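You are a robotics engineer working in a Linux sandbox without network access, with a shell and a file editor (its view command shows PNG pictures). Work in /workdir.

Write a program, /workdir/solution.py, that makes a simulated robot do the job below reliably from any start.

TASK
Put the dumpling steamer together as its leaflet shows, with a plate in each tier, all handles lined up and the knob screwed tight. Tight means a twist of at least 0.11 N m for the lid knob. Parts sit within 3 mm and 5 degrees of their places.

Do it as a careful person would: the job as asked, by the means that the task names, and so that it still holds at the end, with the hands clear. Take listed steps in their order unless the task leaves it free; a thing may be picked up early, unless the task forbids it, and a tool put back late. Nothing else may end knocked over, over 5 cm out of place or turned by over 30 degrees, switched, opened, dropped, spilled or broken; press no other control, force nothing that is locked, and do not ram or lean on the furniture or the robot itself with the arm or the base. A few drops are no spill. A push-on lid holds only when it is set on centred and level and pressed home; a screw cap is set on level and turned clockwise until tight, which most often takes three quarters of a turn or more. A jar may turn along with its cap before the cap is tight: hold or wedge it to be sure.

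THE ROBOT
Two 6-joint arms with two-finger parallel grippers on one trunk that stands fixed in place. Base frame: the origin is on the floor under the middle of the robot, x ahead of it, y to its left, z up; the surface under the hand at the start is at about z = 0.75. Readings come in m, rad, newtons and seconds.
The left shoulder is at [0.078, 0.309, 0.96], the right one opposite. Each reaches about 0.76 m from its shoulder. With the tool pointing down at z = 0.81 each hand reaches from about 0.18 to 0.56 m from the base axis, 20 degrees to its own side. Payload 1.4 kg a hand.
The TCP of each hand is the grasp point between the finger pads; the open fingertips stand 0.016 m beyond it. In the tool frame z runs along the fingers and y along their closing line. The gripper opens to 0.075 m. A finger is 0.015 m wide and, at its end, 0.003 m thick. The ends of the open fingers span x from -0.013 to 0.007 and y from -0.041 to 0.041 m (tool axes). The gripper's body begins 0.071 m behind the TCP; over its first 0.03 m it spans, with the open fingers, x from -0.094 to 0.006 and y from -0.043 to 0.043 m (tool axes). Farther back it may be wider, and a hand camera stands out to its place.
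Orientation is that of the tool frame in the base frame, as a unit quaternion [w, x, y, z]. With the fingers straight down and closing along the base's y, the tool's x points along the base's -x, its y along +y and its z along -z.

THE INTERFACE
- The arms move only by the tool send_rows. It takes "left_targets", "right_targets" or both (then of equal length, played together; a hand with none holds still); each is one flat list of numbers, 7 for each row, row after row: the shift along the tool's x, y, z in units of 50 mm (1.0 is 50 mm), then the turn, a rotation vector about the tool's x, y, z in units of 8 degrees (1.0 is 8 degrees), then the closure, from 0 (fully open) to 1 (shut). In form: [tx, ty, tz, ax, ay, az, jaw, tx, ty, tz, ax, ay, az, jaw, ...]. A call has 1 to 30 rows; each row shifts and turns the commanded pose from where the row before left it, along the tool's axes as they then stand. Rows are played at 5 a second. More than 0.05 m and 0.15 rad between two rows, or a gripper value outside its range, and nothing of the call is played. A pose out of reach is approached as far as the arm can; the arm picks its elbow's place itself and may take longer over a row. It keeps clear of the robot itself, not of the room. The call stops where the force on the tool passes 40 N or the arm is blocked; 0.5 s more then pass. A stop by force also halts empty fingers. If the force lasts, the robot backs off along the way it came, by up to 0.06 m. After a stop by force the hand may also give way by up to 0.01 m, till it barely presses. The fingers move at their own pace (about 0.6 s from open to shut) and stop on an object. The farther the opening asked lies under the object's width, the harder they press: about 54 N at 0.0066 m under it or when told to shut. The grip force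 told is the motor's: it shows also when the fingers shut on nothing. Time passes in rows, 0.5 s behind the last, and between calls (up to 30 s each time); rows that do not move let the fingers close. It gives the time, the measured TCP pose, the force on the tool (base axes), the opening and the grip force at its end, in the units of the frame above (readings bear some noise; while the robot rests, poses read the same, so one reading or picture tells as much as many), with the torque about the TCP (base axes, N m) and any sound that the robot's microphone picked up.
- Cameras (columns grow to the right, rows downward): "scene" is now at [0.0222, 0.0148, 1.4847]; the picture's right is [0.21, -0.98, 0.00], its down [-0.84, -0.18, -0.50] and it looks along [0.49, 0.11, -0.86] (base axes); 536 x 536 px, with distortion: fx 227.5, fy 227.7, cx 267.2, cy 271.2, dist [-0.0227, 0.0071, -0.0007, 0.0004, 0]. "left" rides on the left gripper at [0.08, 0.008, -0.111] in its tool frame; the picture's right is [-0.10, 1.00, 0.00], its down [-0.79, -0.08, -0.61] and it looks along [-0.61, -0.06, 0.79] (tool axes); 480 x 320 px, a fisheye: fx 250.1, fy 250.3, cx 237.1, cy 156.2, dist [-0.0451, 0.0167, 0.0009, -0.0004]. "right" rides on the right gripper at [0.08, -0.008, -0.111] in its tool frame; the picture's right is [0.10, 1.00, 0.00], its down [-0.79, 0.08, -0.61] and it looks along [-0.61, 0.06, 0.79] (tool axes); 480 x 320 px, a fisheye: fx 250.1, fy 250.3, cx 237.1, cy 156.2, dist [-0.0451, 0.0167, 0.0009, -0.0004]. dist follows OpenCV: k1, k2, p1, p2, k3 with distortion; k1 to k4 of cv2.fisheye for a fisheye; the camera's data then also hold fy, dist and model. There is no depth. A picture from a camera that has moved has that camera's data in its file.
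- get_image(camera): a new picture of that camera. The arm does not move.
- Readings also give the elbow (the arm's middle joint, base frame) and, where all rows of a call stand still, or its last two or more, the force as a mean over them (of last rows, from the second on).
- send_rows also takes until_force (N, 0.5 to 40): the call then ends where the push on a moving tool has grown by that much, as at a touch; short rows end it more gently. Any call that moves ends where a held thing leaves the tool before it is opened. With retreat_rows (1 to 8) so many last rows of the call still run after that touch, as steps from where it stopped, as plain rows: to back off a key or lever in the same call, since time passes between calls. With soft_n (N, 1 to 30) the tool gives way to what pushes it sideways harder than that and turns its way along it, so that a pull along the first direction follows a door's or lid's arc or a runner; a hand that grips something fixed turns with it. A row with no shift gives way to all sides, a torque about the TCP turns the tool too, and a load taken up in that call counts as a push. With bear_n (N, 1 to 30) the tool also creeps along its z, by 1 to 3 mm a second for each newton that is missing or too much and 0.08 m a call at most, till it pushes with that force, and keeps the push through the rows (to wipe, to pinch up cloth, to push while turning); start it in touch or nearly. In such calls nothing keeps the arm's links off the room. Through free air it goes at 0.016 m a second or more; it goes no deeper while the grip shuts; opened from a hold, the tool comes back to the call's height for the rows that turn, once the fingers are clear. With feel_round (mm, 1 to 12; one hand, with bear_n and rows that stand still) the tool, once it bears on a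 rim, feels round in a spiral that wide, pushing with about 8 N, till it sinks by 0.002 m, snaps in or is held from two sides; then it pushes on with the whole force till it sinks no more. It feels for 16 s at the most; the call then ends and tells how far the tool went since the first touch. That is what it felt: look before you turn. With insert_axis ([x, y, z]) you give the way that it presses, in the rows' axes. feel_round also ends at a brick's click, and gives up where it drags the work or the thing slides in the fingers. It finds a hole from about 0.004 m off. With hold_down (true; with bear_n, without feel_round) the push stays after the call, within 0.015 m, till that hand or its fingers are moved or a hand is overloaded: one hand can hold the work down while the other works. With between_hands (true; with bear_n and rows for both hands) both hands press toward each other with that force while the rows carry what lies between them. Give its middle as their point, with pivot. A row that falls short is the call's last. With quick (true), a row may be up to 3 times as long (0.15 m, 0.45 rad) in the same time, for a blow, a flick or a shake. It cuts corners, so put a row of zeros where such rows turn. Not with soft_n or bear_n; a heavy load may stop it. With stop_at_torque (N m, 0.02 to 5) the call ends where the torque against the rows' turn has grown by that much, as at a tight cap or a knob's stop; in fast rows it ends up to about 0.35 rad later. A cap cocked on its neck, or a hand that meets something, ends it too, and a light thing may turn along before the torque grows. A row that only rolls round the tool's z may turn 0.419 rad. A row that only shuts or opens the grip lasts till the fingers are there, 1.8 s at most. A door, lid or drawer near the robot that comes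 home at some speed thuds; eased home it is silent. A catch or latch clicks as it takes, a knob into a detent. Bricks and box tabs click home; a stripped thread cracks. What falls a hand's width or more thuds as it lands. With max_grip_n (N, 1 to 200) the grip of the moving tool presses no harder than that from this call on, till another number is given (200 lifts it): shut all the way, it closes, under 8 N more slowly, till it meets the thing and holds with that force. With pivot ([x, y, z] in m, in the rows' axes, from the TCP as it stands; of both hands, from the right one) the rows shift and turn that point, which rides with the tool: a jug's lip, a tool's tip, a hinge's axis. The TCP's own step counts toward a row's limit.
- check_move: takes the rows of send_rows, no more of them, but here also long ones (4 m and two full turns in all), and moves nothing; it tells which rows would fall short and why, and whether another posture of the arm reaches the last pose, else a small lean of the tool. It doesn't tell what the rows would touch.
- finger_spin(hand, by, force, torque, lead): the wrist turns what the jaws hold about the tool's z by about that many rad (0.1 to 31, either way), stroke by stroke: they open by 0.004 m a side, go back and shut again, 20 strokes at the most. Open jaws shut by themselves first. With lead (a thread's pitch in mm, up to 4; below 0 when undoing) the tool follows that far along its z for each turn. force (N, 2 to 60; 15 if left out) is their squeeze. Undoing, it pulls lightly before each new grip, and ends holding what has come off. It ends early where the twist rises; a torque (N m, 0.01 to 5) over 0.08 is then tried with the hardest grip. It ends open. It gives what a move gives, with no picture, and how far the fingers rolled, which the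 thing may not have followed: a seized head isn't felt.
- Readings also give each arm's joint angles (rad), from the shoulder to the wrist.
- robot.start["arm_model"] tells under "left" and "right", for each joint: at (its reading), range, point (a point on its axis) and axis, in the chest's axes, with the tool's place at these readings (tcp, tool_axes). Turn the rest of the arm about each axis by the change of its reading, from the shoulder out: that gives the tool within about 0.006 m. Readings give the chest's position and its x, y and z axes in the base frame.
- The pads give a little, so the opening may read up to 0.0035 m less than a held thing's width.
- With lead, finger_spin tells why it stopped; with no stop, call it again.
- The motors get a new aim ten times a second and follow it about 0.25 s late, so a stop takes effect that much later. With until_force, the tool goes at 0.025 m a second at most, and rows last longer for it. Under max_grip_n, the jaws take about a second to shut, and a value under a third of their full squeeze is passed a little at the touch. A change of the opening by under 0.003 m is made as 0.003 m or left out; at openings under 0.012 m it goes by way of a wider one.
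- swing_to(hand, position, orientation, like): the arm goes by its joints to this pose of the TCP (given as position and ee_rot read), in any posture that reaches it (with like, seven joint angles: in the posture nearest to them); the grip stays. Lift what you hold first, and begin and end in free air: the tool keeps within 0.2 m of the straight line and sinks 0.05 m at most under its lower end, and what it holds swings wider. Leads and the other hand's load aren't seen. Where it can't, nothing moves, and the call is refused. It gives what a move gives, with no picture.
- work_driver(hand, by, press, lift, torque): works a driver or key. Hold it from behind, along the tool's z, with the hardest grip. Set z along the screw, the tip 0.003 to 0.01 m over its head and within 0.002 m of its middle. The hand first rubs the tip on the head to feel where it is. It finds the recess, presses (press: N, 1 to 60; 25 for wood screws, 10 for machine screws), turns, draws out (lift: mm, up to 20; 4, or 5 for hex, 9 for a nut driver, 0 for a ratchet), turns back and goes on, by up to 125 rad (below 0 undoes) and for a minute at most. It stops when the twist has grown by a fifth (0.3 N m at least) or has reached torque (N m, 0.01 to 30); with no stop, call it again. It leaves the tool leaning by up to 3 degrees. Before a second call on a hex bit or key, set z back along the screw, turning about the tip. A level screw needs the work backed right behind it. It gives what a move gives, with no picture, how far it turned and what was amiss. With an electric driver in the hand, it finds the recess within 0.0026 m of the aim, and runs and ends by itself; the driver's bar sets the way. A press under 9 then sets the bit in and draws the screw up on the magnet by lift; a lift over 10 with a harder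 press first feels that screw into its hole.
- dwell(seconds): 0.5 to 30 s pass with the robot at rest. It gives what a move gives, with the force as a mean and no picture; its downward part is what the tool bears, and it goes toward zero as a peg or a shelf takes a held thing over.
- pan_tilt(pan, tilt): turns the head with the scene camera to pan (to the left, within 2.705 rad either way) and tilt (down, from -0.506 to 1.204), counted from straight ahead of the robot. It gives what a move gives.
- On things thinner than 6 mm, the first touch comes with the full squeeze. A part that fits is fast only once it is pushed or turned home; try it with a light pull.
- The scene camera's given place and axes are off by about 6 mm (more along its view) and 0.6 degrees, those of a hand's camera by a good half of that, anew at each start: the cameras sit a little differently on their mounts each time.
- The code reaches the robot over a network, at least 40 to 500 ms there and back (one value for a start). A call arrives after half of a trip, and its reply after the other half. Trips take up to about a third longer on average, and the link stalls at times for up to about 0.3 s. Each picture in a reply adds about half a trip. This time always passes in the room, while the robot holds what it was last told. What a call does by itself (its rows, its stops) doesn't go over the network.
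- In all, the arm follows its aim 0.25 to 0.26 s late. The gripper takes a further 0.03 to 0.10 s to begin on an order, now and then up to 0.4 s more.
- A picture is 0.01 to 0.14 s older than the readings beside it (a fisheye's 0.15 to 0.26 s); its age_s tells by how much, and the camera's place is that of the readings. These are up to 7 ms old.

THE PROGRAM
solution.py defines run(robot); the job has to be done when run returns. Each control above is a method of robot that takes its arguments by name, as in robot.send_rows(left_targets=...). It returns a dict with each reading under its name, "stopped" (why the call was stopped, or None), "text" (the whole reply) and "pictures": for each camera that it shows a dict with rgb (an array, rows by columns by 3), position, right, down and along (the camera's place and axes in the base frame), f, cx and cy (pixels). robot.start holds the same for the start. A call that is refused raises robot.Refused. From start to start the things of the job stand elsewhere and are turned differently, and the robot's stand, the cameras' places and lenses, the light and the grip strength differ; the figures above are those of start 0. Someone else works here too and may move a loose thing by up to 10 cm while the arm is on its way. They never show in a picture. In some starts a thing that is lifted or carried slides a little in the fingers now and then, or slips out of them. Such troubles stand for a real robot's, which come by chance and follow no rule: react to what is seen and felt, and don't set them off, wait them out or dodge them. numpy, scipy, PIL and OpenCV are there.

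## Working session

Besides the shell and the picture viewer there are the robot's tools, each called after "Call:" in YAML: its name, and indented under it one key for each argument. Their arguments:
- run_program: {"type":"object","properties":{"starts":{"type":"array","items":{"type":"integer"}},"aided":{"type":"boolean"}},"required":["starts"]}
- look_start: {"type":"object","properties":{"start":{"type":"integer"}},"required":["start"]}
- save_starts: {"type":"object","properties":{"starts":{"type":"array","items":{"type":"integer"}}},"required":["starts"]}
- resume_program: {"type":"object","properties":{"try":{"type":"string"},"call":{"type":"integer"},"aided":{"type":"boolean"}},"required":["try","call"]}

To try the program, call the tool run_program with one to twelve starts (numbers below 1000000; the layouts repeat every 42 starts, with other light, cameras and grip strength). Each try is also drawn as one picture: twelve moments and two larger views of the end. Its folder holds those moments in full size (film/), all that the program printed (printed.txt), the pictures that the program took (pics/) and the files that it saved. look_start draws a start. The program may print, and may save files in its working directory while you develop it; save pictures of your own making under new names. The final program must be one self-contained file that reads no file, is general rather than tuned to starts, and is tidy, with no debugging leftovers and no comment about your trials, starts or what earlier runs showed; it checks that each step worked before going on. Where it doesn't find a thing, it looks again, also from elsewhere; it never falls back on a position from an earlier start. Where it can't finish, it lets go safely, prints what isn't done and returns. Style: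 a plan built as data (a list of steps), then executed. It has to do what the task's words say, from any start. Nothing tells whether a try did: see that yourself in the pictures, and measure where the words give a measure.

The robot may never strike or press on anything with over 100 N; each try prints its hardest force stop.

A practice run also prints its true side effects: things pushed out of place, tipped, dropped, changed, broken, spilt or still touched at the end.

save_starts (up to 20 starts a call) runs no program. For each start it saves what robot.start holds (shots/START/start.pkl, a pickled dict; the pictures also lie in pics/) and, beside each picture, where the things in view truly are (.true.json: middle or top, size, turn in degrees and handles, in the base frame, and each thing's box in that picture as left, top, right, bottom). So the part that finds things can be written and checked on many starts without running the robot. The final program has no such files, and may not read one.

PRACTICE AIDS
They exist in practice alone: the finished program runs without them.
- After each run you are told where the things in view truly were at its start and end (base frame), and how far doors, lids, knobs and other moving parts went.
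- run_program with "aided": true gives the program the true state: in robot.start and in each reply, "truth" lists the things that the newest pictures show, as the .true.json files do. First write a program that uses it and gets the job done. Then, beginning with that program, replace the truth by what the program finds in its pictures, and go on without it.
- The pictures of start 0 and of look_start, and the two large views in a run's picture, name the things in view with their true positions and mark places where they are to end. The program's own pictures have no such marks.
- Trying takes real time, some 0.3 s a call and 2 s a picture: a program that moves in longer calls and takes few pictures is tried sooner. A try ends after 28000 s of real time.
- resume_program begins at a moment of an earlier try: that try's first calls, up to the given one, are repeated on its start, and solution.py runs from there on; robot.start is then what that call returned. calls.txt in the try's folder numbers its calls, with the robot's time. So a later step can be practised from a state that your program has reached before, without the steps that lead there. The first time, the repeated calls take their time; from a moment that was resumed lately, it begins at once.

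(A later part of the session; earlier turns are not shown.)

Call:
run_program:
  starts: [40,41,127,130,135,137,141,146,150,157,160,164]
  aided: false

```text
start 40: the program ran to its end; ended at 1235 s after 640 calls; force stops 0; side effects: none; picture: runs/053_start40/film.png
truly, at the start (base frame, m): steamer pot middle [0.425, 0.168, 0.785], turned -90.0 degrees; steamer tier middle [0.333, 0.404, 0.784], turned -66.0 degrees; perforated plate middle [0.318, -0.028, 0.77], turned 99.0 degrees; steamer tier middle [0.502, 0.391, 0.784], turned -66.0 degrees; perforated plate middle [0.53, -0.034, 0.77], turned -168.0 degrees; steamer tier middle [0.348, 0.593, 0.784], turned -66.0 degrees; perforated plate middle [0.396, -0.235, 0.77], turned -62.0 degrees; steamer lid middle [0.517, 0.58, 0.78], turned -66.0 degrees; lid knob middle [0.568, -0.167, 0.77], turned -132.0 degrees; plate board middle [0.414, -0.122, 0.754], turned -97.0 degrees; tier board middle [0.425, 0.492, 0.754], turned -94.0 degrees
truly, at the end (base frame, m): steamer pot middle [0.426, 0.169, 0.785], turned -90.0 degrees; steamer tier middle [0.428, 0.168, 0.92], turned -93.0 degrees; steamer tier middle [0.426, 0.168, 0.836], turned -90.0 degrees; steamer tier middle [0.427, 0.169, 0.878], turned -91.0 degrees; steamer lid middle [0.426, 0.168, 0.958], turned -90.0 degrees; lid knob middle [0.426, 0.168, 0.98], turned -129.0 degrees; plate board middle [0.414, -0.122, 0.754], turned -97.0 degrees; tier board middle [0.425, 0.492, 0.754], turned -94.0 degrees

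start 41: the program ran to its end; ended at 867 s after 443 calls; force stops 0; side effects: none; picture: runs/053_start41/film.png
truly, at the start (base frame, m): steamer pot middle [0.475, 0.168, 0.785], turned -90.0 degrees; steamer tier middle [0.365, 0.39, 0.784], turned -62.0 degrees; perforated plate middle [0.371, -0.037, 0.77], turned -86.0 degrees; steamer tier middle [0.535, 0.39, 0.784], turned -62.0 degrees; perforated plate middle [0.608, -0.108, 0.769], turned 177.0 degrees; steamer tier middle [0.365, 0.58, 0.784], turned -62.0 degrees; perforated plate middle [0.323, -0.237, 0.77], turned 137.0 degrees; steamer lid middle [0.535, 0.58, 0.78], turned -62.0 degrees; lid knob middle [0.581, 0.046, 0.764], turned 175.0 degrees; plate board middle [0.438, -0.13, 0.754], turned -88.0 degrees; tier board middle [0.45, 0.485, 0.754], turned -90.0 degrees
truly, at the end (base frame, m): steamer pot middle [0.478, 0.17, 0.785], turned -90.0 degrees; steamer tier middle [0.478, 0.168, 0.878], turned -88.0 degrees; steamer tier middle [0.478, 0.169, 0.92], turned -89.0 degrees; steamer tier middle [0.478, 0.169, 0.836], turned -89.0 degrees; steamer lid middle [0.479, 0.167, 0.958], turned -90.0 degrees; lid knob middle [0.581, 0.046, 0.764], turned 175.0 degrees; plate board middle [0.438, -0.13, 0.754], turned -88.0 degrees; tier board middle [0.45, 0.485, 0.754], turned -90.0 degrees
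knob on the stud: no knob is within reach
knob on the stud: no knob is within reach
knob on the stud: no knob is within reach
knob on the stud: no knob is within reach
knob on the stud: no knob is within reach
Not done: knob on the stud; screw the knob tight; straighten the stack; hands clear

start 127: the program ran to its end; ended at 1382 s after 781 calls; force stops 0; side effects: none; picture: runs/053_start127/film.png
truly, at the start (base frame, m): steamer pot middle [0.475, 0.068, 0.785], turned -90.0 degrees; steamer tier middle [0.365, 0.29, 0.784], turned -62.0 degrees; perforated plate middle [0.326, -0.149, 0.77], turned -15.0 degrees; steamer tier middle [0.535, 0.29, 0.784], turned -62.0 degrees; perforated plate middle [0.595, -0.145, 0.77], turned -106.0 degrees; steamer tier middle [0.365, 0.48, 0.784], turned -62.0 degrees; perforated plate middle [0.374, -0.366, 0.77], turned 133.0 degrees; steamer lid middle [0.535, 0.48, 0.78], turned -62.0 degrees; lid knob middle [0.57, -0.354, 0.77], turned -60.0 degrees; tier board middle [0.45, 0.385, 0.754], turned -90.0 degrees; plate board middle [0.429, -0.244, 0.754], turned -91.0 degrees
truly, at the end (base frame, m): steamer pot middle [0.477, 0.068, 0.785], turned -90.0 degrees; steamer tier middle [0.478, 0.067, 0.836], turned -91.0 degrees; steamer tier middle [0.479, 0.068, 0.878], turned -90.0 degrees; steamer tier middle [0.477, 0.068, 0.92], turned -90.0 degrees; steamer lid middle [0.477, 0.067, 0.958], turned -91.0 degrees; lid knob middle [0.477, 0.067, 0.98], turned -63.0 degrees; plate board middle [0.429, -0.244, 0.754], turned -91.0 degrees; tier board middle [0.45, 0.385, 0.754], turned -90.0 degrees

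start 130: the program ran to its end; ended at 1436 s after 677 calls; force stops 0; side effects: none; picture: runs/053_start130/film.png
truly, at the start (base frame, m): steamer pot middle [0.425, 0.118, 0.785], turned -90.0 degrees; steamer tier middle [0.315, 0.34, 0.784], turned -62.0 degrees; perforated plate middle [0.269, -0.006, 0.77], turned -90.0 degrees; steamer tier middle [0.485, 0.34, 0.784], turned -62.0 degrees; perforated plate middle [0.519, -0.107, 0.77], turned -69.0 degrees; steamer tier middle [0.315, 0.53, 0.784], turned -62.0 degrees; perforated plate middle [0.28, -0.32, 0.77], turned -169.0 degrees; steamer lid middle [0.485, 0.53, 0.78], turned -62.0 degrees; lid knob middle [0.528, -0.28, 0.77], turned 35.0 degrees; tier board middle [0.4, 0.435, 0.754], turned -90.0 degrees; plate board middle [0.4, -0.175, 0.754], turned -90.0 degrees
truly, at the end (base frame, m): steamer pot middle [0.427, 0.119, 0.785], turned -90.0 degrees; steamer tier middle [0.428, 0.119, 0.878], turned -89.0 degrees; steamer tier middle [0.427, 0.118, 0.836], turned -90.0 degrees; steamer tier middle [0.429, 0.12, 0.92], turned -89.0 degrees; steamer lid middle [0.429, 0.119, 0.958], turned -90.0 degrees; lid knob middle [0.429, 0.119, 0.98], turned 34.0 degrees; plate board middle [0.4, -0.175, 0.754], turned -90.0 degrees; tier board middle [0.4, 0.435, 0.754], turned -90.0 degrees
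plate in the third tier: the left camera does not find the plate where it is expected

start 135: the program ran to its end; ended at 1302 s after 775 calls; force stops 0; side effects: none; picture: runs/053_start135/film.png
truly, at the start (base frame, m): steamer pot middle [0.475, 0.168, 0.785], turned -90.0 degrees; steamer tier middle [0.388, 0.403, 0.784], turned -64.0 degrees; perforated plate middle [0.396, -0.011, 0.77], turned -177.0 degrees; steamer tier middle [0.558, 0.398, 0.784], turned -64.0 degrees; perforated plate middle [0.57, -0.062, 0.77], turned 180.0 degrees; steamer tier middle [0.393, 0.593, 0.784], turned -64.0 degrees; perforated plate middle [0.345, -0.271, 0.77], turned 125.0 degrees; steamer lid middle [0.563, 0.588, 0.78], turned -64.0 degrees; lid knob middle [0.586, -0.251, 0.77], turned 138.0 degrees; plate board middle [0.46, -0.128, 0.754], turned -94.0 degrees; tier board middle [0.476, 0.495, 0.754], turned -92.0 degrees
truly, at the end (base frame, m): steamer pot middle [0.486, 0.167, 0.785], turned -92.0 degrees; steamer tier middle [0.488, 0.166, 0.878], turned -92.0 degrees; steamer tier middle [0.487, 0.166, 0.92], turned -93.0 degrees; steamer tier middle [0.487, 0.166, 0.836], turned -93.0 degrees; steamer lid middle [0.488, 0.166, 0.958], turned -94.0 degrees; lid knob middle [0.488, 0.166, 0.98], turned 131.0 degrees; plate board middle [0.46, -0.128, 0.754], turned -94.0 degrees; tier board middle [0.476, 0.495, 0.754], turned -92.0 degrees

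start 137: the program ran to its end; ended at 1260 s after 728 calls; force stops 0; side effects: none; picture: runs/053_start137/film.png
truly, at the start (base frame, m): steamer pot middle [0.46, 0.166, 0.785], turned -90.0 degrees; steamer tier middle [0.365, 0.39, 0.784], turned -62.0 degrees; perforated plate middle [0.343, -0.051, 0.77], turned -95.0 degrees; steamer tier middle [0.609, 0.426, 0.784], turned 6.0 degrees; perforated plate middle [0.595, -0.048, 0.77], turned -161.0 degrees; steamer tier middle [0.365, 0.58, 0.784], turned -62.0 degrees; perforated plate middle [0.361, -0.212, 0.77], turned -94.0 degrees; steamer lid middle [0.626, 0.619, 0.778], turned 90.0 degrees; lid knob middle [0.468, -0.203, 0.77], turned 161.0 degrees; plate board middle [0.448, -0.136, 0.754], turned -94.0 degrees; tier board middle [0.45, 0.485, 0.754], turned -90.0 degrees
truly, at the end (base frame, m): steamer pot middle [0.465, 0.169, 0.785], turned -91.0 degrees; steamer tier middle [0.466, 0.168, 0.836], turned -91.0 degrees; steamer tier middle [0.466, 0.168, 0.92], turned -91.0 degrees; steamer tier middle [0.467, 0.169, 0.878], turned -92.0 degrees; steamer lid middle [0.466, 0.168, 0.958], turned 89.0 degrees; lid knob middle [0.466, 0.168, 0.98], turned 163.0 degrees; plate board middle [0.448, -0.136, 0.754], turned -94.0 degrees; tier board middle [0.45, 0.485, 0.754], turned -90.0 degrees
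first tier on the pot: the left hand stopped in row 5 (left hand): the held thing left the tool; the commanded pose is now the measured one
lid: the left hand stopped in row 3 (left hand): the held thing left the tool; the commanded pose is now the measured one
lid: the left hand stopped in row 8 (left hand): the held thing left the tool; the commanded pose is now the measured one

start 141: the program ran to its end; ended at 1503 s after 831 calls; force stops 0; side effects: none; picture: runs/053_start141/film.png
truly, at the start (base frame, m): steamer pot middle [0.527, 0.165, 0.785], turned -88.0 degrees; steamer tier middle [0.415, 0.39, 0.784], turned -62.0 degrees; perforated plate middle [0.391, -0.108, 0.77], turned -90.0 degrees; steamer tier middle [0.585, 0.39, 0.784], turned -62.0 degrees; perforated plate middle [0.628, -0.278, 0.77], turned 39.0 degrees; steamer tier middle [0.415, 0.58, 0.784], turned -62.0 degrees; perforated plate middle [0.419, -0.293, 0.77], turned 23.0 degrees; steamer lid middle [0.585, 0.58, 0.78], turned -62.0 degrees; lid knob middle [0.351, 0.11, 0.762], turned -14.0 degrees; plate board middle [0.52, -0.15, 0.754], turned -93.0 degrees; tier board middle [0.5, 0.485, 0.754], turned -90.0 degrees
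truly, at the end (base frame, m): steamer pot middle [0.538, 0.17, 0.785], turned -88.0 degrees; steamer tier middle [0.538, 0.168, 0.878], turned -88.0 degrees; steamer tier middle [0.539, 0.17, 0.92], turned -87.0 degrees; steamer tier middle [0.538, 0.169, 0.836], turned -88.0 degrees; steamer lid middle [0.538, 0.171, 0.958], turned -87.0 degrees; lid knob middle [0.538, 0.171, 0.98], turned -14.0 degrees; plate board middle [0.52, -0.15, 0.754], turned -93.0 degrees; tier board middle [0.5, 0.485, 0.754], turned -90.0 degrees
plate in the first tier: the plate does not sit in its place
plate in the second tier: the plate does not sit in its place

start 146: the program ran to its end; ended at 234 s after 89 calls; force stops 0; side effects: none; picture: runs/053_start146/film.png
truly, at the start (base frame, m): steamer pot middle [0.362, 0.111, 0.785], turned -96.0 degrees; steamer tier middle [0.265, 0.34, 0.784], turned -62.0 degrees; perforated plate middle [0.28, -0.111, 0.77], turned -1.0 degrees; steamer tier middle [0.514, 0.308, 0.783], turned -173.0 degrees; perforated plate middle [0.438, -0.333, 0.77], turned -157.0 degrees; steamer tier middle [0.254, 0.6, 0.784], turned -65.0 degrees; perforated plate middle [0.247, -0.312, 0.77], turned -22.0 degrees; steamer lid middle [0.505, 0.546, 0.78], turned -69.0 degrees; lid knob middle [0.209, 0.071, 0.762], turned 169.0 degrees; tier board middle [0.35, 0.435, 0.754], turned -90.0 degrees; plate board middle [0.374, -0.18, 0.754], turned -92.0 degrees
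truly, at the end (base frame, m): steamer pot middle [0.363, 0.111, 0.785], turned -96.0 degrees; steamer tier middle [0.265, 0.34, 0.784], turned -62.0 degrees; perforated plate middle [0.28, -0.111, 0.77], turned -1.0 degrees; steamer tier middle [0.514, 0.308, 0.783], turned -173.0 degrees; perforated plate middle [0.438, -0.333, 0.77], turned -157.0 degrees; steamer tier middle [0.254, 0.6, 0.784], turned -65.0 degrees; perforated plate middle [0.247, -0.312, 0.77], turned -22.0 degrees; steamer lid middle [0.505, 0.546, 0.78], turned -69.0 degrees; lid knob middle [0.263, 0.1, 0.762], turned 175.0 degrees; plate board middle [0.374, -0.18, 0.754], turned -92.0 degrees; tier board middle [0.35, 0.435, 0.754], turned -90.0 degrees
knob within reach: the right camera does not find the knob where it is expected
knob within reach: the right camera does not find the knob where it is expected
knob within reach: the left camera does not find the knob where it is expected
first tier on the pot: the left hand has no free way
first tier on the pot: the left hand has no free way
first tier on the pot: the left hand has no free way
first tier on the pot: the left hand has no free way
first tier on the pot: the left hand has no free way
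Not done: first tier on the pot; line up its handles; plate in the first tier; second tier; line up its handles; plate in the second tier; third tier; line up its handles; plate in the third tier; lid; line up its handles; knob on the stud; screw the knob tight; straighten the stack; hands clear
hands clear: the left hand has no free way
hands clear: the left hand has no free way
hands clear: the left hand has no free way
hands clear: the left hand has no free way
hands clear: the left hand has no free way

start 150: the program ran to its end; ended at 1224 s after 679 calls; force stops 0; side effects: none; picture: runs/053_start150/film.png
truly, at the start (base frame, m): steamer pot middle [0.462, 0.157, 0.785], turned -82.0 degrees; steamer tier middle [0.365, 0.39, 0.784], turned -62.0 degrees; perforated plate middle [0.395, -0.062, 0.77], turned 174.0 degrees; steamer tier middle [0.535, 0.39, 0.784], turned -62.0 degrees; perforated plate middle [0.637, 0.06, 0.768], turned 92.0 degrees; steamer tier middle [0.365, 0.667, 0.784], turned 34.0 degrees; perforated plate middle [0.402, -0.317, 0.768], turned 25.0 degrees; steamer lid middle [0.585, 0.621, 0.779], turned 88.0 degrees; lid knob middle [0.597, -0.233, 0.77], turned 21.0 degrees; tier board middle [0.45, 0.485, 0.754], turned -90.0 degrees; plate board middle [0.462, -0.132, 0.754], turned -87.0 degrees
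truly, at the end (base frame, m): steamer pot middle [0.468, 0.16, 0.785], turned -81.0 degrees; steamer tier middle [0.469, 0.16, 0.878], turned -80.0 degrees; steamer tier middle [0.468, 0.161, 0.92], turned -80.0 degrees; steamer tier middle [0.469, 0.162, 0.836], turned -81.0 degrees; steamer lid middle [0.469, 0.16, 0.958], turned 99.0 degrees; lid knob middle [0.469, 0.16, 0.98], turned 23.0 degrees; plate board middle [0.462, -0.132, 0.754], turned -87.0 degrees; tier board middle [0.45, 0.484, 0.754], turned -90.0 degrees
plate in the first tier: there is no room to take the plate
plate in the third tier: the plate does not sit in its place

start 157: the program ran to its end; ended at 1360 s after 797 calls; force stops 0; side effects: none; picture: runs/053_start157/film.png
truly, at the start (base frame, m): steamer pot middle [0.475, 0.168, 0.785], turned -90.0 degrees; steamer tier middle [0.365, 0.39, 0.784], turned -62.0 degrees; perforated plate middle [0.358, -0.043, 0.77], turned -86.0 degrees; steamer tier middle [0.535, 0.39, 0.784], turned -62.0 degrees; perforated plate middle [0.593, -0.038, 0.77], turned 161.0 degrees; steamer tier middle [0.365, 0.58, 0.784], turned -62.0 degrees; perforated plate middle [0.406, -0.214, 0.77], turned 167.0 degrees; steamer lid middle [0.592, 0.644, 0.778], turned 4.0 degrees; lid knob middle [0.542, -0.186, 0.77], turned -171.0 degrees; plate board middle [0.445, -0.12, 0.754], turned -86.0 degrees; tier board middle [0.45, 0.485, 0.754], turned -90.0 degrees
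truly, at the end (base frame, m): steamer pot middle [0.479, 0.166, 0.785], turned -89.0 degrees; steamer tier middle [0.481, 0.164, 0.878], turned -90.0 degrees; steamer tier middle [0.481, 0.165, 0.92], turned -89.0 degrees; steamer tier middle [0.48, 0.165, 0.836], turned -89.0 degrees; steamer lid middle [0.482, 0.166, 0.958], turned -90.0 degrees; lid knob middle [0.482, 0.166, 0.98], turned -166.0 degrees; plate board middle [0.445, -0.12, 0.754], turned -86.0 degrees; tier board middle [0.45, 0.485, 0.754], turned -90.0 degrees
plate in the first tier: the right hand stopped in row 5 (right hand): the held thing left the tool; the commanded pose is now the measured one

start 160: the program ran to its end; ended at 161 s after 83 calls; force stops 0; side effects: none; picture: runs/053_start160/film.png
truly, at the start (base frame, m): steamer pot middle [0.421, 0.163, 0.785], turned -89.0 degrees; steamer tier middle [0.315, 0.39, 0.784], turned -62.0 degrees; perforated plate middle [0.272, -0.031, 0.77], turned 80.0 degrees; steamer tier middle [0.485, 0.39, 0.784], turned -62.0 degrees; perforated plate middle [0.543, -0.117, 0.77], turned 62.0 degrees; steamer tier middle [0.315, 0.58, 0.784], turned -62.0 degrees; perforated plate middle [0.264, -0.24, 0.77], turned -35.0 degrees; steamer lid middle [0.547, 0.605, 0.78], turned 2.0 degrees; lid knob middle [0.424, -0.329, 0.762], turned -10.0 degrees; tier board middle [0.4, 0.485, 0.754], turned -90.0 degrees; plate board middle [0.392, -0.122, 0.754], turned -91.0 degrees
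truly, at the end (base frame, m): steamer pot middle [0.421, 0.163, 0.785], turned -89.0 degrees; steamer tier middle [0.315, 0.389, 0.784], turned -62.0 degrees; perforated plate middle [0.272, -0.031, 0.77], turned 80.0 degrees; steamer tier middle [0.485, 0.39, 0.784], turned -62.0 degrees; perforated plate middle [0.543, -0.117, 0.77], turned 62.0 degrees; steamer tier middle [0.324, 0.504, 0.811], turned -58.0 degrees; perforated plate middle [0.264, -0.24, 0.77], turned -35.0 degrees; steamer lid middle [0.547, 0.605, 0.78], turned 2.0 degrees; lid knob middle [0.424, -0.329, 0.762], turned -10.0 degrees; plate board middle [0.392, -0.122, 0.754], turned -91.0 degrees; tier board middle [0.4, 0.485, 0.754], turned -90.0 degrees
first tier on the pot: the left hand stopped in row 7 (left hand): the held thing left the tool; the commanded pose is now the measured one
first tier on the pot: the left camera does not find the tier where it is expected
first tier on the pot: the right camera does not find the tier where it is expected
first tier on the pot: the left camera does not find the tier where it is expected
first tier on the pot: the right camera does not find the tier where it is expected
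Not done: first tier on the pot; line up its handles; plate in the first tier; second tier; line up its handles; plate in the second tier; third tier; line up its handles; plate in the third tier; lid; line up its handles; knob on the stud; screw the knob tight; straighten the stack; hands clear

start 164: the program ran to its end; ended at 1187 s after 706 calls; force stops 0; side effects: none; picture: runs/053_start164/film.png
truly, at the start (base frame, m): steamer pot middle [0.475, 0.165, 0.785], turned -88.0 degrees; steamer tier middle [0.365, 0.39, 0.784], turned -62.0 degrees; perforated plate middle [0.345, -0.057, 0.77], turned 143.0 degrees; steamer tier middle [0.535, 0.39, 0.784], turned -62.0 degrees; perforated plate middle [0.565, -0.056, 0.77], turned -119.0 degrees; steamer tier middle [0.365, 0.58, 0.784], turned -62.0 degrees; perforated plate middle [0.357, -0.269, 0.77], turned -100.0 degrees; steamer lid middle [0.535, 0.58, 0.78], turned -62.0 degrees; lid knob middle [0.57, -0.188, 0.77], turned -88.0 degrees; tier board middle [0.45, 0.485, 0.754], turned -90.0 degrees; plate board middle [0.431, -0.117, 0.754], turned -92.0 degrees
truly, at the end (base frame, m): steamer pot middle [0.478, 0.163, 0.785], turned -88.0 degrees; steamer tier middle [0.48, 0.164, 0.878], turned -87.0 degrees; steamer tier middle [0.479, 0.164, 0.92], turned -88.0 degrees; steamer tier middle [0.479, 0.163, 0.836], turned -87.0 degrees; steamer lid middle [0.479, 0.163, 0.958], turned -88.0 degrees; lid knob middle [0.479, 0.163, 0.98], turned -90.0 degrees; plate board middle [0.431, -0.117, 0.754], turned -92.0 degrees; tier board middle [0.45, 0.485, 0.754], turned -90.0 degrees
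```

```bash
cd /workdir; cat src/h_job.py src/i_carry.py; ls runs/053_start41 runs/053_start146/pics runs/053_start160/pics | head -150 | tr '\n' ' '
```

```text
# ---------------------------------------------------------------- the job

KIT = ['pot'] + ['tier', 'plate'] * 3 + ['lid', 'knob']
RISE = {('pot', 'tier'): 60 * MM, ('tier', 'tier'): 42 * MM, ('tier', 'plate'): 13 * MM,
        ('tier', 'lid'): 42 * MM, ('lid', 'knob'): 36 * MM}
PLAY = 1.75 * MM          # how far a tier or the lid can shift each way in the rim below it
THREAD = 4 * 2 * np.pi    # how far the knob turns on its stud
STRIDE = 10 * DEG         # between the grips along a stroke
TWIST = .17               # N m that end a stroke
SNUG = .3                 # N m that end the last one: the 0.11 that are asked, and what the wrist's friction may add
PRESS = 16                # N that keep the parts from sliding on each other while the knob is turned
HANDLE = 35.5 * MM        # from end to end of a handle
PARK = {'left': tool((.17, .55, 1.02), 60 * DEG, 10 * DEG), 'right': tool((.24, -.33, 1.), 0, 0)}
HEAD = dict(pan=.33, tilt=.95)
LEANS = ring(6 * DEG, 0, 6)


def all_round(T, count):
    return [T @ level((0, 0, 0), k * 2 * np.pi / count) for k in range(count)]


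def turns_of(kind, T):
    """The frames that are as good as T for this kind of part."""
    return all_round(T, 2 if SHAPES[kind].handle_z else 24)


class Job:
    def __init__(self, robot):
        self.robot, readings = robot, dict(robot.start)
        self.hands = {side: Hand(robot, side, readings) for side in SIGN}
        self.loose, self.stack = [], []
        self.head_bias = np.eye(4)
        self.scene = None
        self.on_table = []
        self.ghosts = []
        self.failed = []
        self.lifted = None
        self.failures = 0
        self.screwed = 0.

    def others(self, *parts):
        return [part for part in self.stack + self.loose if part not in parts]

    def other_hand(self, hand):
        return self.hands['left' if hand.side == 'right' else 'right']

    @property
    def handled(self):
        """The parts of the stack that have handles, from the pot up."""
        return [part for part in self.stack if part.shape.handle_z]

    def on_stack(self, part):
        return any(apart(part.T, pot.T) < .06 for pot in self.stack[:1])

    def place_for(self, kind, stack=None):
        """The frame that the next part takes on the stack."""
        below = [part for part in stack or self.stack if part.kind != 'plate'][-1]
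        return level(below.p + UP * RISE[below.kind, kind], yaw_of(self.stack[0].T))

    def stack_before(self, kind):
        """The stack as it will be when the last part of this kind is due."""
        stack = list(self.stack)
        for next_kind in KIT[len(stack):len(KIT) - 1 - KIT[::-1].index(kind)]:
            stack.append(Part(next_kind, self.place_for(next_kind, stack)))
        return stack

    # ------------------------------------------------------------ moving and looking

    def free_way(self, hand, goal, balls=None):
        load = apply(inverse(hand.grip), hand.load.shape.surface) if hand.load else None

        def room_at(frames):
            return clearance(hand.side, frames, hand.width, self.others(hand.load), load, balls=balls)

        return route(hand.side, hand.T, goal, room_at, .03) or route(hand.side, hand.T, goal, room_at, .015)

    def travel(self, hand, goal):
        other = self.other_hand(hand)
        for _ in range(3):
            way = self.free_way(hand, goal, other.balls if span(other.T, PARK[other.side]) > .08 else None)
            if not way:
                raise Trouble(f'the {hand.side} hand has no free way')
            hand.move(way, step=.025 if hand.load else .035)
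            distance, angle = gap(hand.T, goal)
            if distance < .02 and angle < 8 * DEG:
                return
        raise Trouble(f'the {hand.side} hand does not get there')

    def park(self, hand):
        if gap(hand.T, PARK[hand.side])[0] > .03:
            self.travel(hand, PARK[hand.side])

    def stand_by(self, hand, goal):
        """Brings an empty hand to a place, with its fingers out of its camera's way."""
        if hand.opening != OPEN:
            hand.set_jaws(OPEN)
        if span(hand.T, goal) > .03:
            self.travel(hand, goal)

    def go_to_look(self, p, distance, parts=(), suits=lambda gaze: True):
        """Brings a hand's camera where it sees a point, or the parts there, from about this far and along a gaze that suits.

        Returns that hand, or None if there is no such place."""
        poses = list(itertools.product((1, 1.25, 1.6), (0, -.4, .4), np.arange(0, 360, 20) * DEG, np.arange(0, 46, 15) * DEG))
        frames = np.array([tool(p, yaw, tilt) @ frame(MOUNT['left'][:3, 3] * [-1, 0, -1] + far * distance * unit([.36, aside, -.93]))
                           for far, aside, yaw, tilt in poses])
        costs = np.array([2 * far + abs(aside) for far, aside, _, _ in poses])
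        options = [(cost, hand, T) for side, hand in self.hands.items()
                   for cost, T in zip(costs + strain(side, frames) - joint_room(side, frames), frames) if np.isfinite(cost)]
        for _, hand, T in sorted(options, key=lambda option: option[0]):
            eye = (T @ hand.mount)[:3, 3]
            if (suits(unit(p - eye)) and clearance(hand.side, T[None], OPEN, self.others())[0] > .025
                    and (np.linspace(eye, p, 30) > TRUNK)[:, [0, 2]].any(1).all()
                    and not hidden(p + ring(.02, 0, 6), eye, self.others(*parts)).any() and self.free_way(hand, T)):
                self.park(self.other_hand(hand))
                self.stand_by(hand, T)
                return hand
        return None

    def look(self, hand, parts, sigma=FIXED, reach=5 * DEG, leans=()):
        """Finds parts with a hand's camera and corrects what is believed of them and of the hand."""
        view, before, other = hand.view(), [part.T for part in parts], self.other_hand(hand)
        if apart(other.T, parts[0].T) < .12:
            view.blank_all(other.T, (*finger_pieces(other.width), BODY), 4)
        around = [part for part in self.others(hand.load, *parts) if apart(part.T, view.T) < .35]
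        score = locate(view, parts, sigma, around, reach, leans)
        strayed = np.linalg.norm(apply(view.T, view.pivot) - hand.T[:3, 3])
        if score < FOUND[parts[-1].kind] or strayed > .025 + .01 * self.failures:
            for part, T in zip(parts, before):
                part.T = T
            raise Trouble(f'the {hand.side} camera does not find the {parts[-1].kind} where it is expected')
        hand.trust(view)
        return view

    def is_hidden(self, parts):
        """Whether other parts hide most of these from the head."""
        due, in_all = (support(self.scene, parts, around)[..., 1].sum() for around in (self.others(*parts), ()))
        return due < .5 * in_all

    def still_there(self, parts, sigma):
        """Whether the head sees these parts about where they are believed; it follows them if they have shifted."""
        seen = [Part(part.kind, part.T) for part in parts]
        if self.is_hidden(parts):
            return True
        if settle(self.scene, seen, sigma, self.others(*parts)) < .33:
            return False
        distance, angle = gap(seen[0].T, parts[0].T)
        if distance > 6 * MM or angle > 6 * DEG:
            for part, found in zip(parts, seen):
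                part.T = found.T
        return True

    def find_stack(self):
        """Looks for the whole stack anew, by its top."""
        top = self.handled[-1]
        fits = []
        for T in proposals(self.scene, top.kind, top.p[2], 9):
            T = min(turns_of(top.kind, T), key=lambda T: gap(T, top.T)[1])
            parts = [Part(part.kind, T @ inverse(top.T) @ part.T) for part in self.stack]
            if apart(T, top.T) < .16:
                fits.append((settle(self.scene, parts, spread_of(8, 0, 0, 8)), parts))
        score, parts = max(fits, key=lambda fit: fit[0], default=(0, []))
        if score > .33:
            self.stack = parts

    def forget(self, part):
        """Drops a part that is not where the head has seen it; the head is not believed there again."""
        self.loose.remove(part)
        self.ghosts.append(part)

    def is_ghost(self, part):
        return any(ghost.kind == part.kind and np.linalg.norm(ghost.middle - part.middle) < .02 for ghost in self.ghosts)

    def options(self, kind, known):
        """(quality, part) for where the head sees a missing part; one that has been lifted may have landed on the stack."""
        fits = [(score, Part(kind, part.T, score < SURE[kind])) for score, part in fresh(self.scene, kind, known)]
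        if kind == self.lifted:
            fits += [fit for fit in candidates(self.scene, kind, known, self.place_for(kind)[2, 3] + 4 * MM) if self.on_stack(fit[1])]
        return sorted((fit for fit in fits if not self.is_ghost(fit[1])), key=lambda fit: -fit[0])

    def survey(self):
        """With the arms out of the way, finds from the head all parts that are not yet on the stack."""
        for hand in self.hands.values():
            self.park(hand)
        self.scene = View(self.robot.get_image(camera='scene')['pictures']['scene'])
        self.scene.T = self.scene.T @ self.head_bias
        self.scene.blank(np.array(list(itertools.product((0, 1), (-1, 1), (.9, 1)))) * TRUNK, 1)
        for *middle, radius in np.vstack([hand.balls for hand in self.hands.values()]):
            self.scene.blank(middle + rounded_box(0, 1, 1) / MM * max(radius, .01), 2)
        Room.wall = wall_in(self.scene)
        if self.stack and not self.still_there(self.stack, spread_of(5, 0, 0, 4)):
            self.find_stack()
        kept = [part for part in self.loose if part.kind != 'knob' and self.still_there([part], spread_of(5, 2, 2, 5))]
        known = self.stack + kept
        missing = list((Counter(KIT[:-1]) - Counter(part.kind for part in known)).elements())
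        found = kept + best_set({kind: self.options(kind, known) for kind in set(missing)}, missing)
        self.on_table += [apply(part.T, ring(.06, 0, 8))[:, :2] for part in found if part not in kept]
        knobs = [part for part in self.loose if part.kind == 'knob']
        self.loose = found + self.find_knob(self.stack + found, knobs)

    def find_knob(self, around, known):
        if len(self.stack) == len(KIT):
            return []
        places = [knob for knob in knob_places(self.scene, around) if not self.is_ghost(knob)]
        for knob in known:
            places = [place for place in places if apart(place.T, knob.T) < .13]
            if (not places or any(np.linalg.norm(place.middle - knob.middle) < .03 for place in places)
                    or hidden(knob.middle + ring(.025, -.01, 6), self.scene.T[:3, 3], around).any()):
                return known
        return places[:1]

    def is_there(self, part):
        """Has a hand's camera check, from well away, a part that the head has seen only faintly."""
        hand = part.faint and self.go_to_look(part.middle, .26, [part])
        part.faint = False
        if hand and locate(hand.view(), [part], spread_of(10, 3, 3, 8), self.others(part), 10 * DEG, LEANS) < FOUND[part.kind] + .1:
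            self.forget(part)
        return part in self.loose

    def search(self, kind):
        """Looks for a part with the hands' cameras: first behind the stack, then all over the table."""
        self.ghosts = []
        spots = [np.array([x, y, TABLE]) for y in (.1, -.22, .45) for x in (.55, .3)]
        for pot in self.stack[:1]:
            spots = [pot.p + .16 * heading(angle) for angle in np.array([0, -50, 50]) * DEG] + spots
        for hand in filter(None, (self.go_to_look(spot, .3) for spot in spots)):
            view, known = hand.view(), self.others()
            if kind == 'knob':
                fits = [max(knob_poses(view, knob, known), key=lambda fit: fit[0]) for knob in knob_places(view, known)[:3]]
                fits = [(score, Part(kind, T)) for score, T in fits]
            else:
                fits = fresh(view, kind, known)
            score, part = max(fits, key=lambda fit: fit[0], default=(0, None))
            if score > SURE[kind]:
                part.T = best_turn([view], part, known, 90 * DEG)
                self.loose.append(part)
                self.on_table.append(part.p[None, :2])
                return

    # ------------------------------------------------------------ picking up and setting down

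    def pick(self, way):
        hand, part, grip = self.hands[way.side], way.part, way.grip
        kind = part.kind
        sigma = spread_of(3, 3, 1 if kind == 'knob' else 3, 5)
        self.failed.append(part.T @ grip)
        self.park(self.other_hand(hand))
        hand.set_jaws(OPENING[kind])
        self.travel(hand, back_off(part.T @ grip, .055))
        try:
            self.look(hand, [part], sigma, 10 * DEG, () if kind == 'knob' else LEANS)
        except Trouble:
            self.forget(part)
            raise
        if not has_room(hand.side, kind, part.T, pick_frames(part.T, grip), self.others(part), 2 * MM):
            raise Trouble(f'there is no room to take the {kind}')
        hand.reach(back_off(part.T @ grip, .025), 3 * MM)
        self.look(hand, [part], sigma)
        hand.reach(back_off(part.T @ grip, .025), 2 * MM)
        hand.move([back_off(part.T @ grip, .012), part.T @ grip], **SLOW, until_force=20)
        for _ in range(3):
            self.look(hand, [part], sigma)
            if miss(hand.T, part.T @ grip) < 1.7 * MM:
                break
            hand.reach(part.T @ grip, 1.2 * MM)
        hand.take(part, SQUEEZE[kind])
        self.lifted = kind
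        hand.move([shifted(hand.T, UP * .035)], step=.01)
        hand.view()
        self.failed.pop()
        return hand

    def release(self, hand):
        hand.let_go(OPENING[hand.load.kind])
        hand.move([back_off(hand.T, .012), back_off(hand.T, .04)], step=.008)

    def set_down(self, hand, goal):
        """Sets the load on the table or on a board; which of them it is shows at the touch."""
        part = hand.load
        self.failed.append(goal @ hand.grip)
        self.travel(hand, shifted(goal @ hand.grip, UP * .03))
        hand.view()
        hand.reach(shifted(goal @ hand.grip, UP * .016), 2 * MM)
        for height in np.arange(6, -13, -3) * MM:
            hand.move([shifted(goal @ hand.grip, UP * height)], step=2.5 * MM, until_force=20, onward=True)
            if (hand.read - hand.aim)[2, 3] > 5 * MM:
                break
        hand.move([shifted(hand.true(hand.aim), (hand.read - hand.aim)[2, 3] * .7 * UP)], **SLOW, onward=True)
        part.T = shifted(goal, (part.p - goal[:3, 3]) * [1, 1, 0])
        self.release(hand)
        self.failed.pop()

    def free_places(self, part, stack):
        """(cost, frame) for spots where a part has room. Edges under it, a long way and this stack's shadow cost."""
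        others, radius = self.others(part), part.shape.radius
        shade = cv2.GaussianBlur(np.log(from_above(self.scene, self.scene.grey, TABLE) + 20), (0, 0), 1.5)
        size = 2 * int((radius + .008 + .02 * (part.kind == 'knob')) / CELL) + 1
        rough = cv2.dilate(np.hypot(*np.gradient(shade)), cv2.getStructuringElement(cv2.MORPH_ELLIPSE, (size, size)))
        border = cv2.convexHull(np.float32(np.vstack(self.on_table)))
        spots = np.dstack([GRID, np.full(rough.shape, TABLE + BOARD / 2)])[::4, ::4].reshape(-1, 3)
        cost = (np.clip(rough[::4, ::4].ravel() / .02 - 1, 0, 1.5) * (4 if part.kind == 'knob' else 1)
                + 2 * np.linalg.norm(spots - stack[0].p, axis=1) + 2 * hidden(spots, self.scene.T[:3, 3], stack)
                + sum(np.linalg.norm((spots - T[:3, 3])[:, :2], axis=1) < .08 for T in self.failed))
        cost[[cv2.pointPolygonTest(border, tuple(p[:2]), True) < min(.03, radius) for p in spots]] = np.inf
        for other in others:
            footprint = apply(inverse(other.T), spots) * [1, 1, 0] + UP * (other.shape.handle_z or 1 * MM)
            room = other.shape.distance(footprint) - radius
            cost[room < .02 + .02 * bool(part.shape.handle_z)] = np.inf
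            cost += (part.kind == 'knob') * np.maximum(.12 - room, 0) * (25 if other is stack[0] else 5)
        places = []
        while np.isfinite(cost.min()):
            best = cost.argmin()
            places.append((cost[best], level(spots[best])))
            cost[np.linalg.norm(spots - spots[best], axis=1) < .05] = np.inf
        return places

    def to_stack(self, part, stack, sides=SIGN):
        """The easiest way to carry a part onto this stack with one grip."""
        others = stack + [other for other in self.loose if other is not part]
        return transfer(part, turns_of(part.kind, self.place_for(part.kind, stack)), True, others, self.failed, sides=sides)

    def relays(self, part, stack):
        """(cost, way) for carrying a part to spots from which another grip can take it onto this stack."""
        return [(way.cost + then.cost + cost + 1.5, way) for cost, spot in self.free_places(part, stack)[:20]
                for way in transfer(part, all_round(spot, 12), False, self.others(part), self.failed)
                for then in part.if_at(way.goal, self.to_stack, stack)]

    def plan_transfer(self, parts):
        """The best next move that brings one of these parts to the stack. A part that would be hard to get later goes first."""
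        def can_start(way):
            return self.free_way(self.hands[way.side], back_off(way.part.T @ way.grip, .055))

        kind = parts[0].kind
        if kind == 'knob' and tilt_of(parts[0].T) > ON_SIDE / 2:
            ways = self.rightings(parts[0], self.stack)
        else:
            ways = [(way.cost, way) for part in parts for side in SIGN
                    for way in self.to_stack(part, self.stack, [side]) if can_start(way)]
            if min([cost for cost, _ in ways], default=np.inf) > 3.5:
                ways += [way for part in parts for way in self.relays(part, self.stack)]
        later = {part: min([way.cost for way in self.to_stack(part, self.stack_before(kind))] + [4]) for part in parts}
        for _, way in sorted(ways, key=lambda way: way[0] - .9 * later[way[1].part]):
            if can_start(way):
                return way
        raise Trouble(f'no {kind} is within reach')

    def find(self, kind):
        """The loose parts of a kind; one that has landed on the stack comes before all others."""
        for look in [self.survey] * 3 + [lambda: self.search(kind)]:
            look()
            parts = list(filter(self.is_there, [part for part in self.loose if part.kind == kind]))
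            if parts and (kind != 'knob' or self.study_knob(parts[0])):
                return [part for part in parts if self.on_stack(part)] or parts
        raise Trouble(f'no {kind} is found')

    def fetch(self, parts):
        """Picks up one of these parts with a grip that suits its place. Returns the hand and that place."""
        for _ in range(6):
            way = self.plan_transfer(parts)
            hand = self.pick(way)
            if way.final:
                return hand, way.goal
            self.set_down(hand, way.goal)
            parts = self.find(way.part.kind)
        raise Trouble(f'the {way.part.kind} cannot be brought to the stack')
runs/053_start146/pics: 000_left.json 000_left.png 000_right.json 000_right.png 000_scene.json 000_scene.png 005_left.json 005_left.png 008_right.json 008_right.png 009_scene.json 009_scene.png 012_right.json 012_right.png 016_left.json 016_left.png 019_left.json 019_left.png 022_scene.json 022_scene.png 025_left.json 025_left.png 031_right.json 031_right.png 036_scene.json 036_scene.png 037_scene.json 037_scene.png 039_left.json 039_left.png 042_scene.json 042_scene.png 045_left.json 045_left.png 048_left.json 048_left.png 053_right.json 053_right.png 057_left.json 057_left.png 060_left.json 060_left.png 065_right.json 065_right.png 070_scene.json 070_scene.png 072_left.json 072_left.png 076_left.json 076_left.png 079_left.json 079_left.png  runs/053_start160/pics: 000_left.json 000_left.png 000_right.json 000_right.png 000_scene.json 000_scene.png 004_left.json 004_left.png 008_right.json 008_right.png 009_scene.json 009_scene.png 012_right.json 012_right.png 016_left.json 016_left.png 018_left.json 018_left.png 021_scene.json 021_scene.png 023_right.json 023_right.png 026_scene.json 026_scene.png 029_left.json 029_left.png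 032_left.json 032_left.png 034_left.json 034_left.png 038_left.json 038_left.png 044_scene.json 044_scene.png 050_left.json 050_left.png 059_scene.json 059_scene.png 063_left.json 063_left.png 064_right.json 064_right.png 073_scene.json 073_scene.png 077_left.json 077_left.png 078_right.json 078_right.png 083_left.json 083_left.png 085_left.json 085_left.png 090_scene.json 090_scene.png 095_left.json 095_left.png 096_right.json 096_right.png  runs/053_start41: calls.txt film film.png pics printed.txt solution.py 
```

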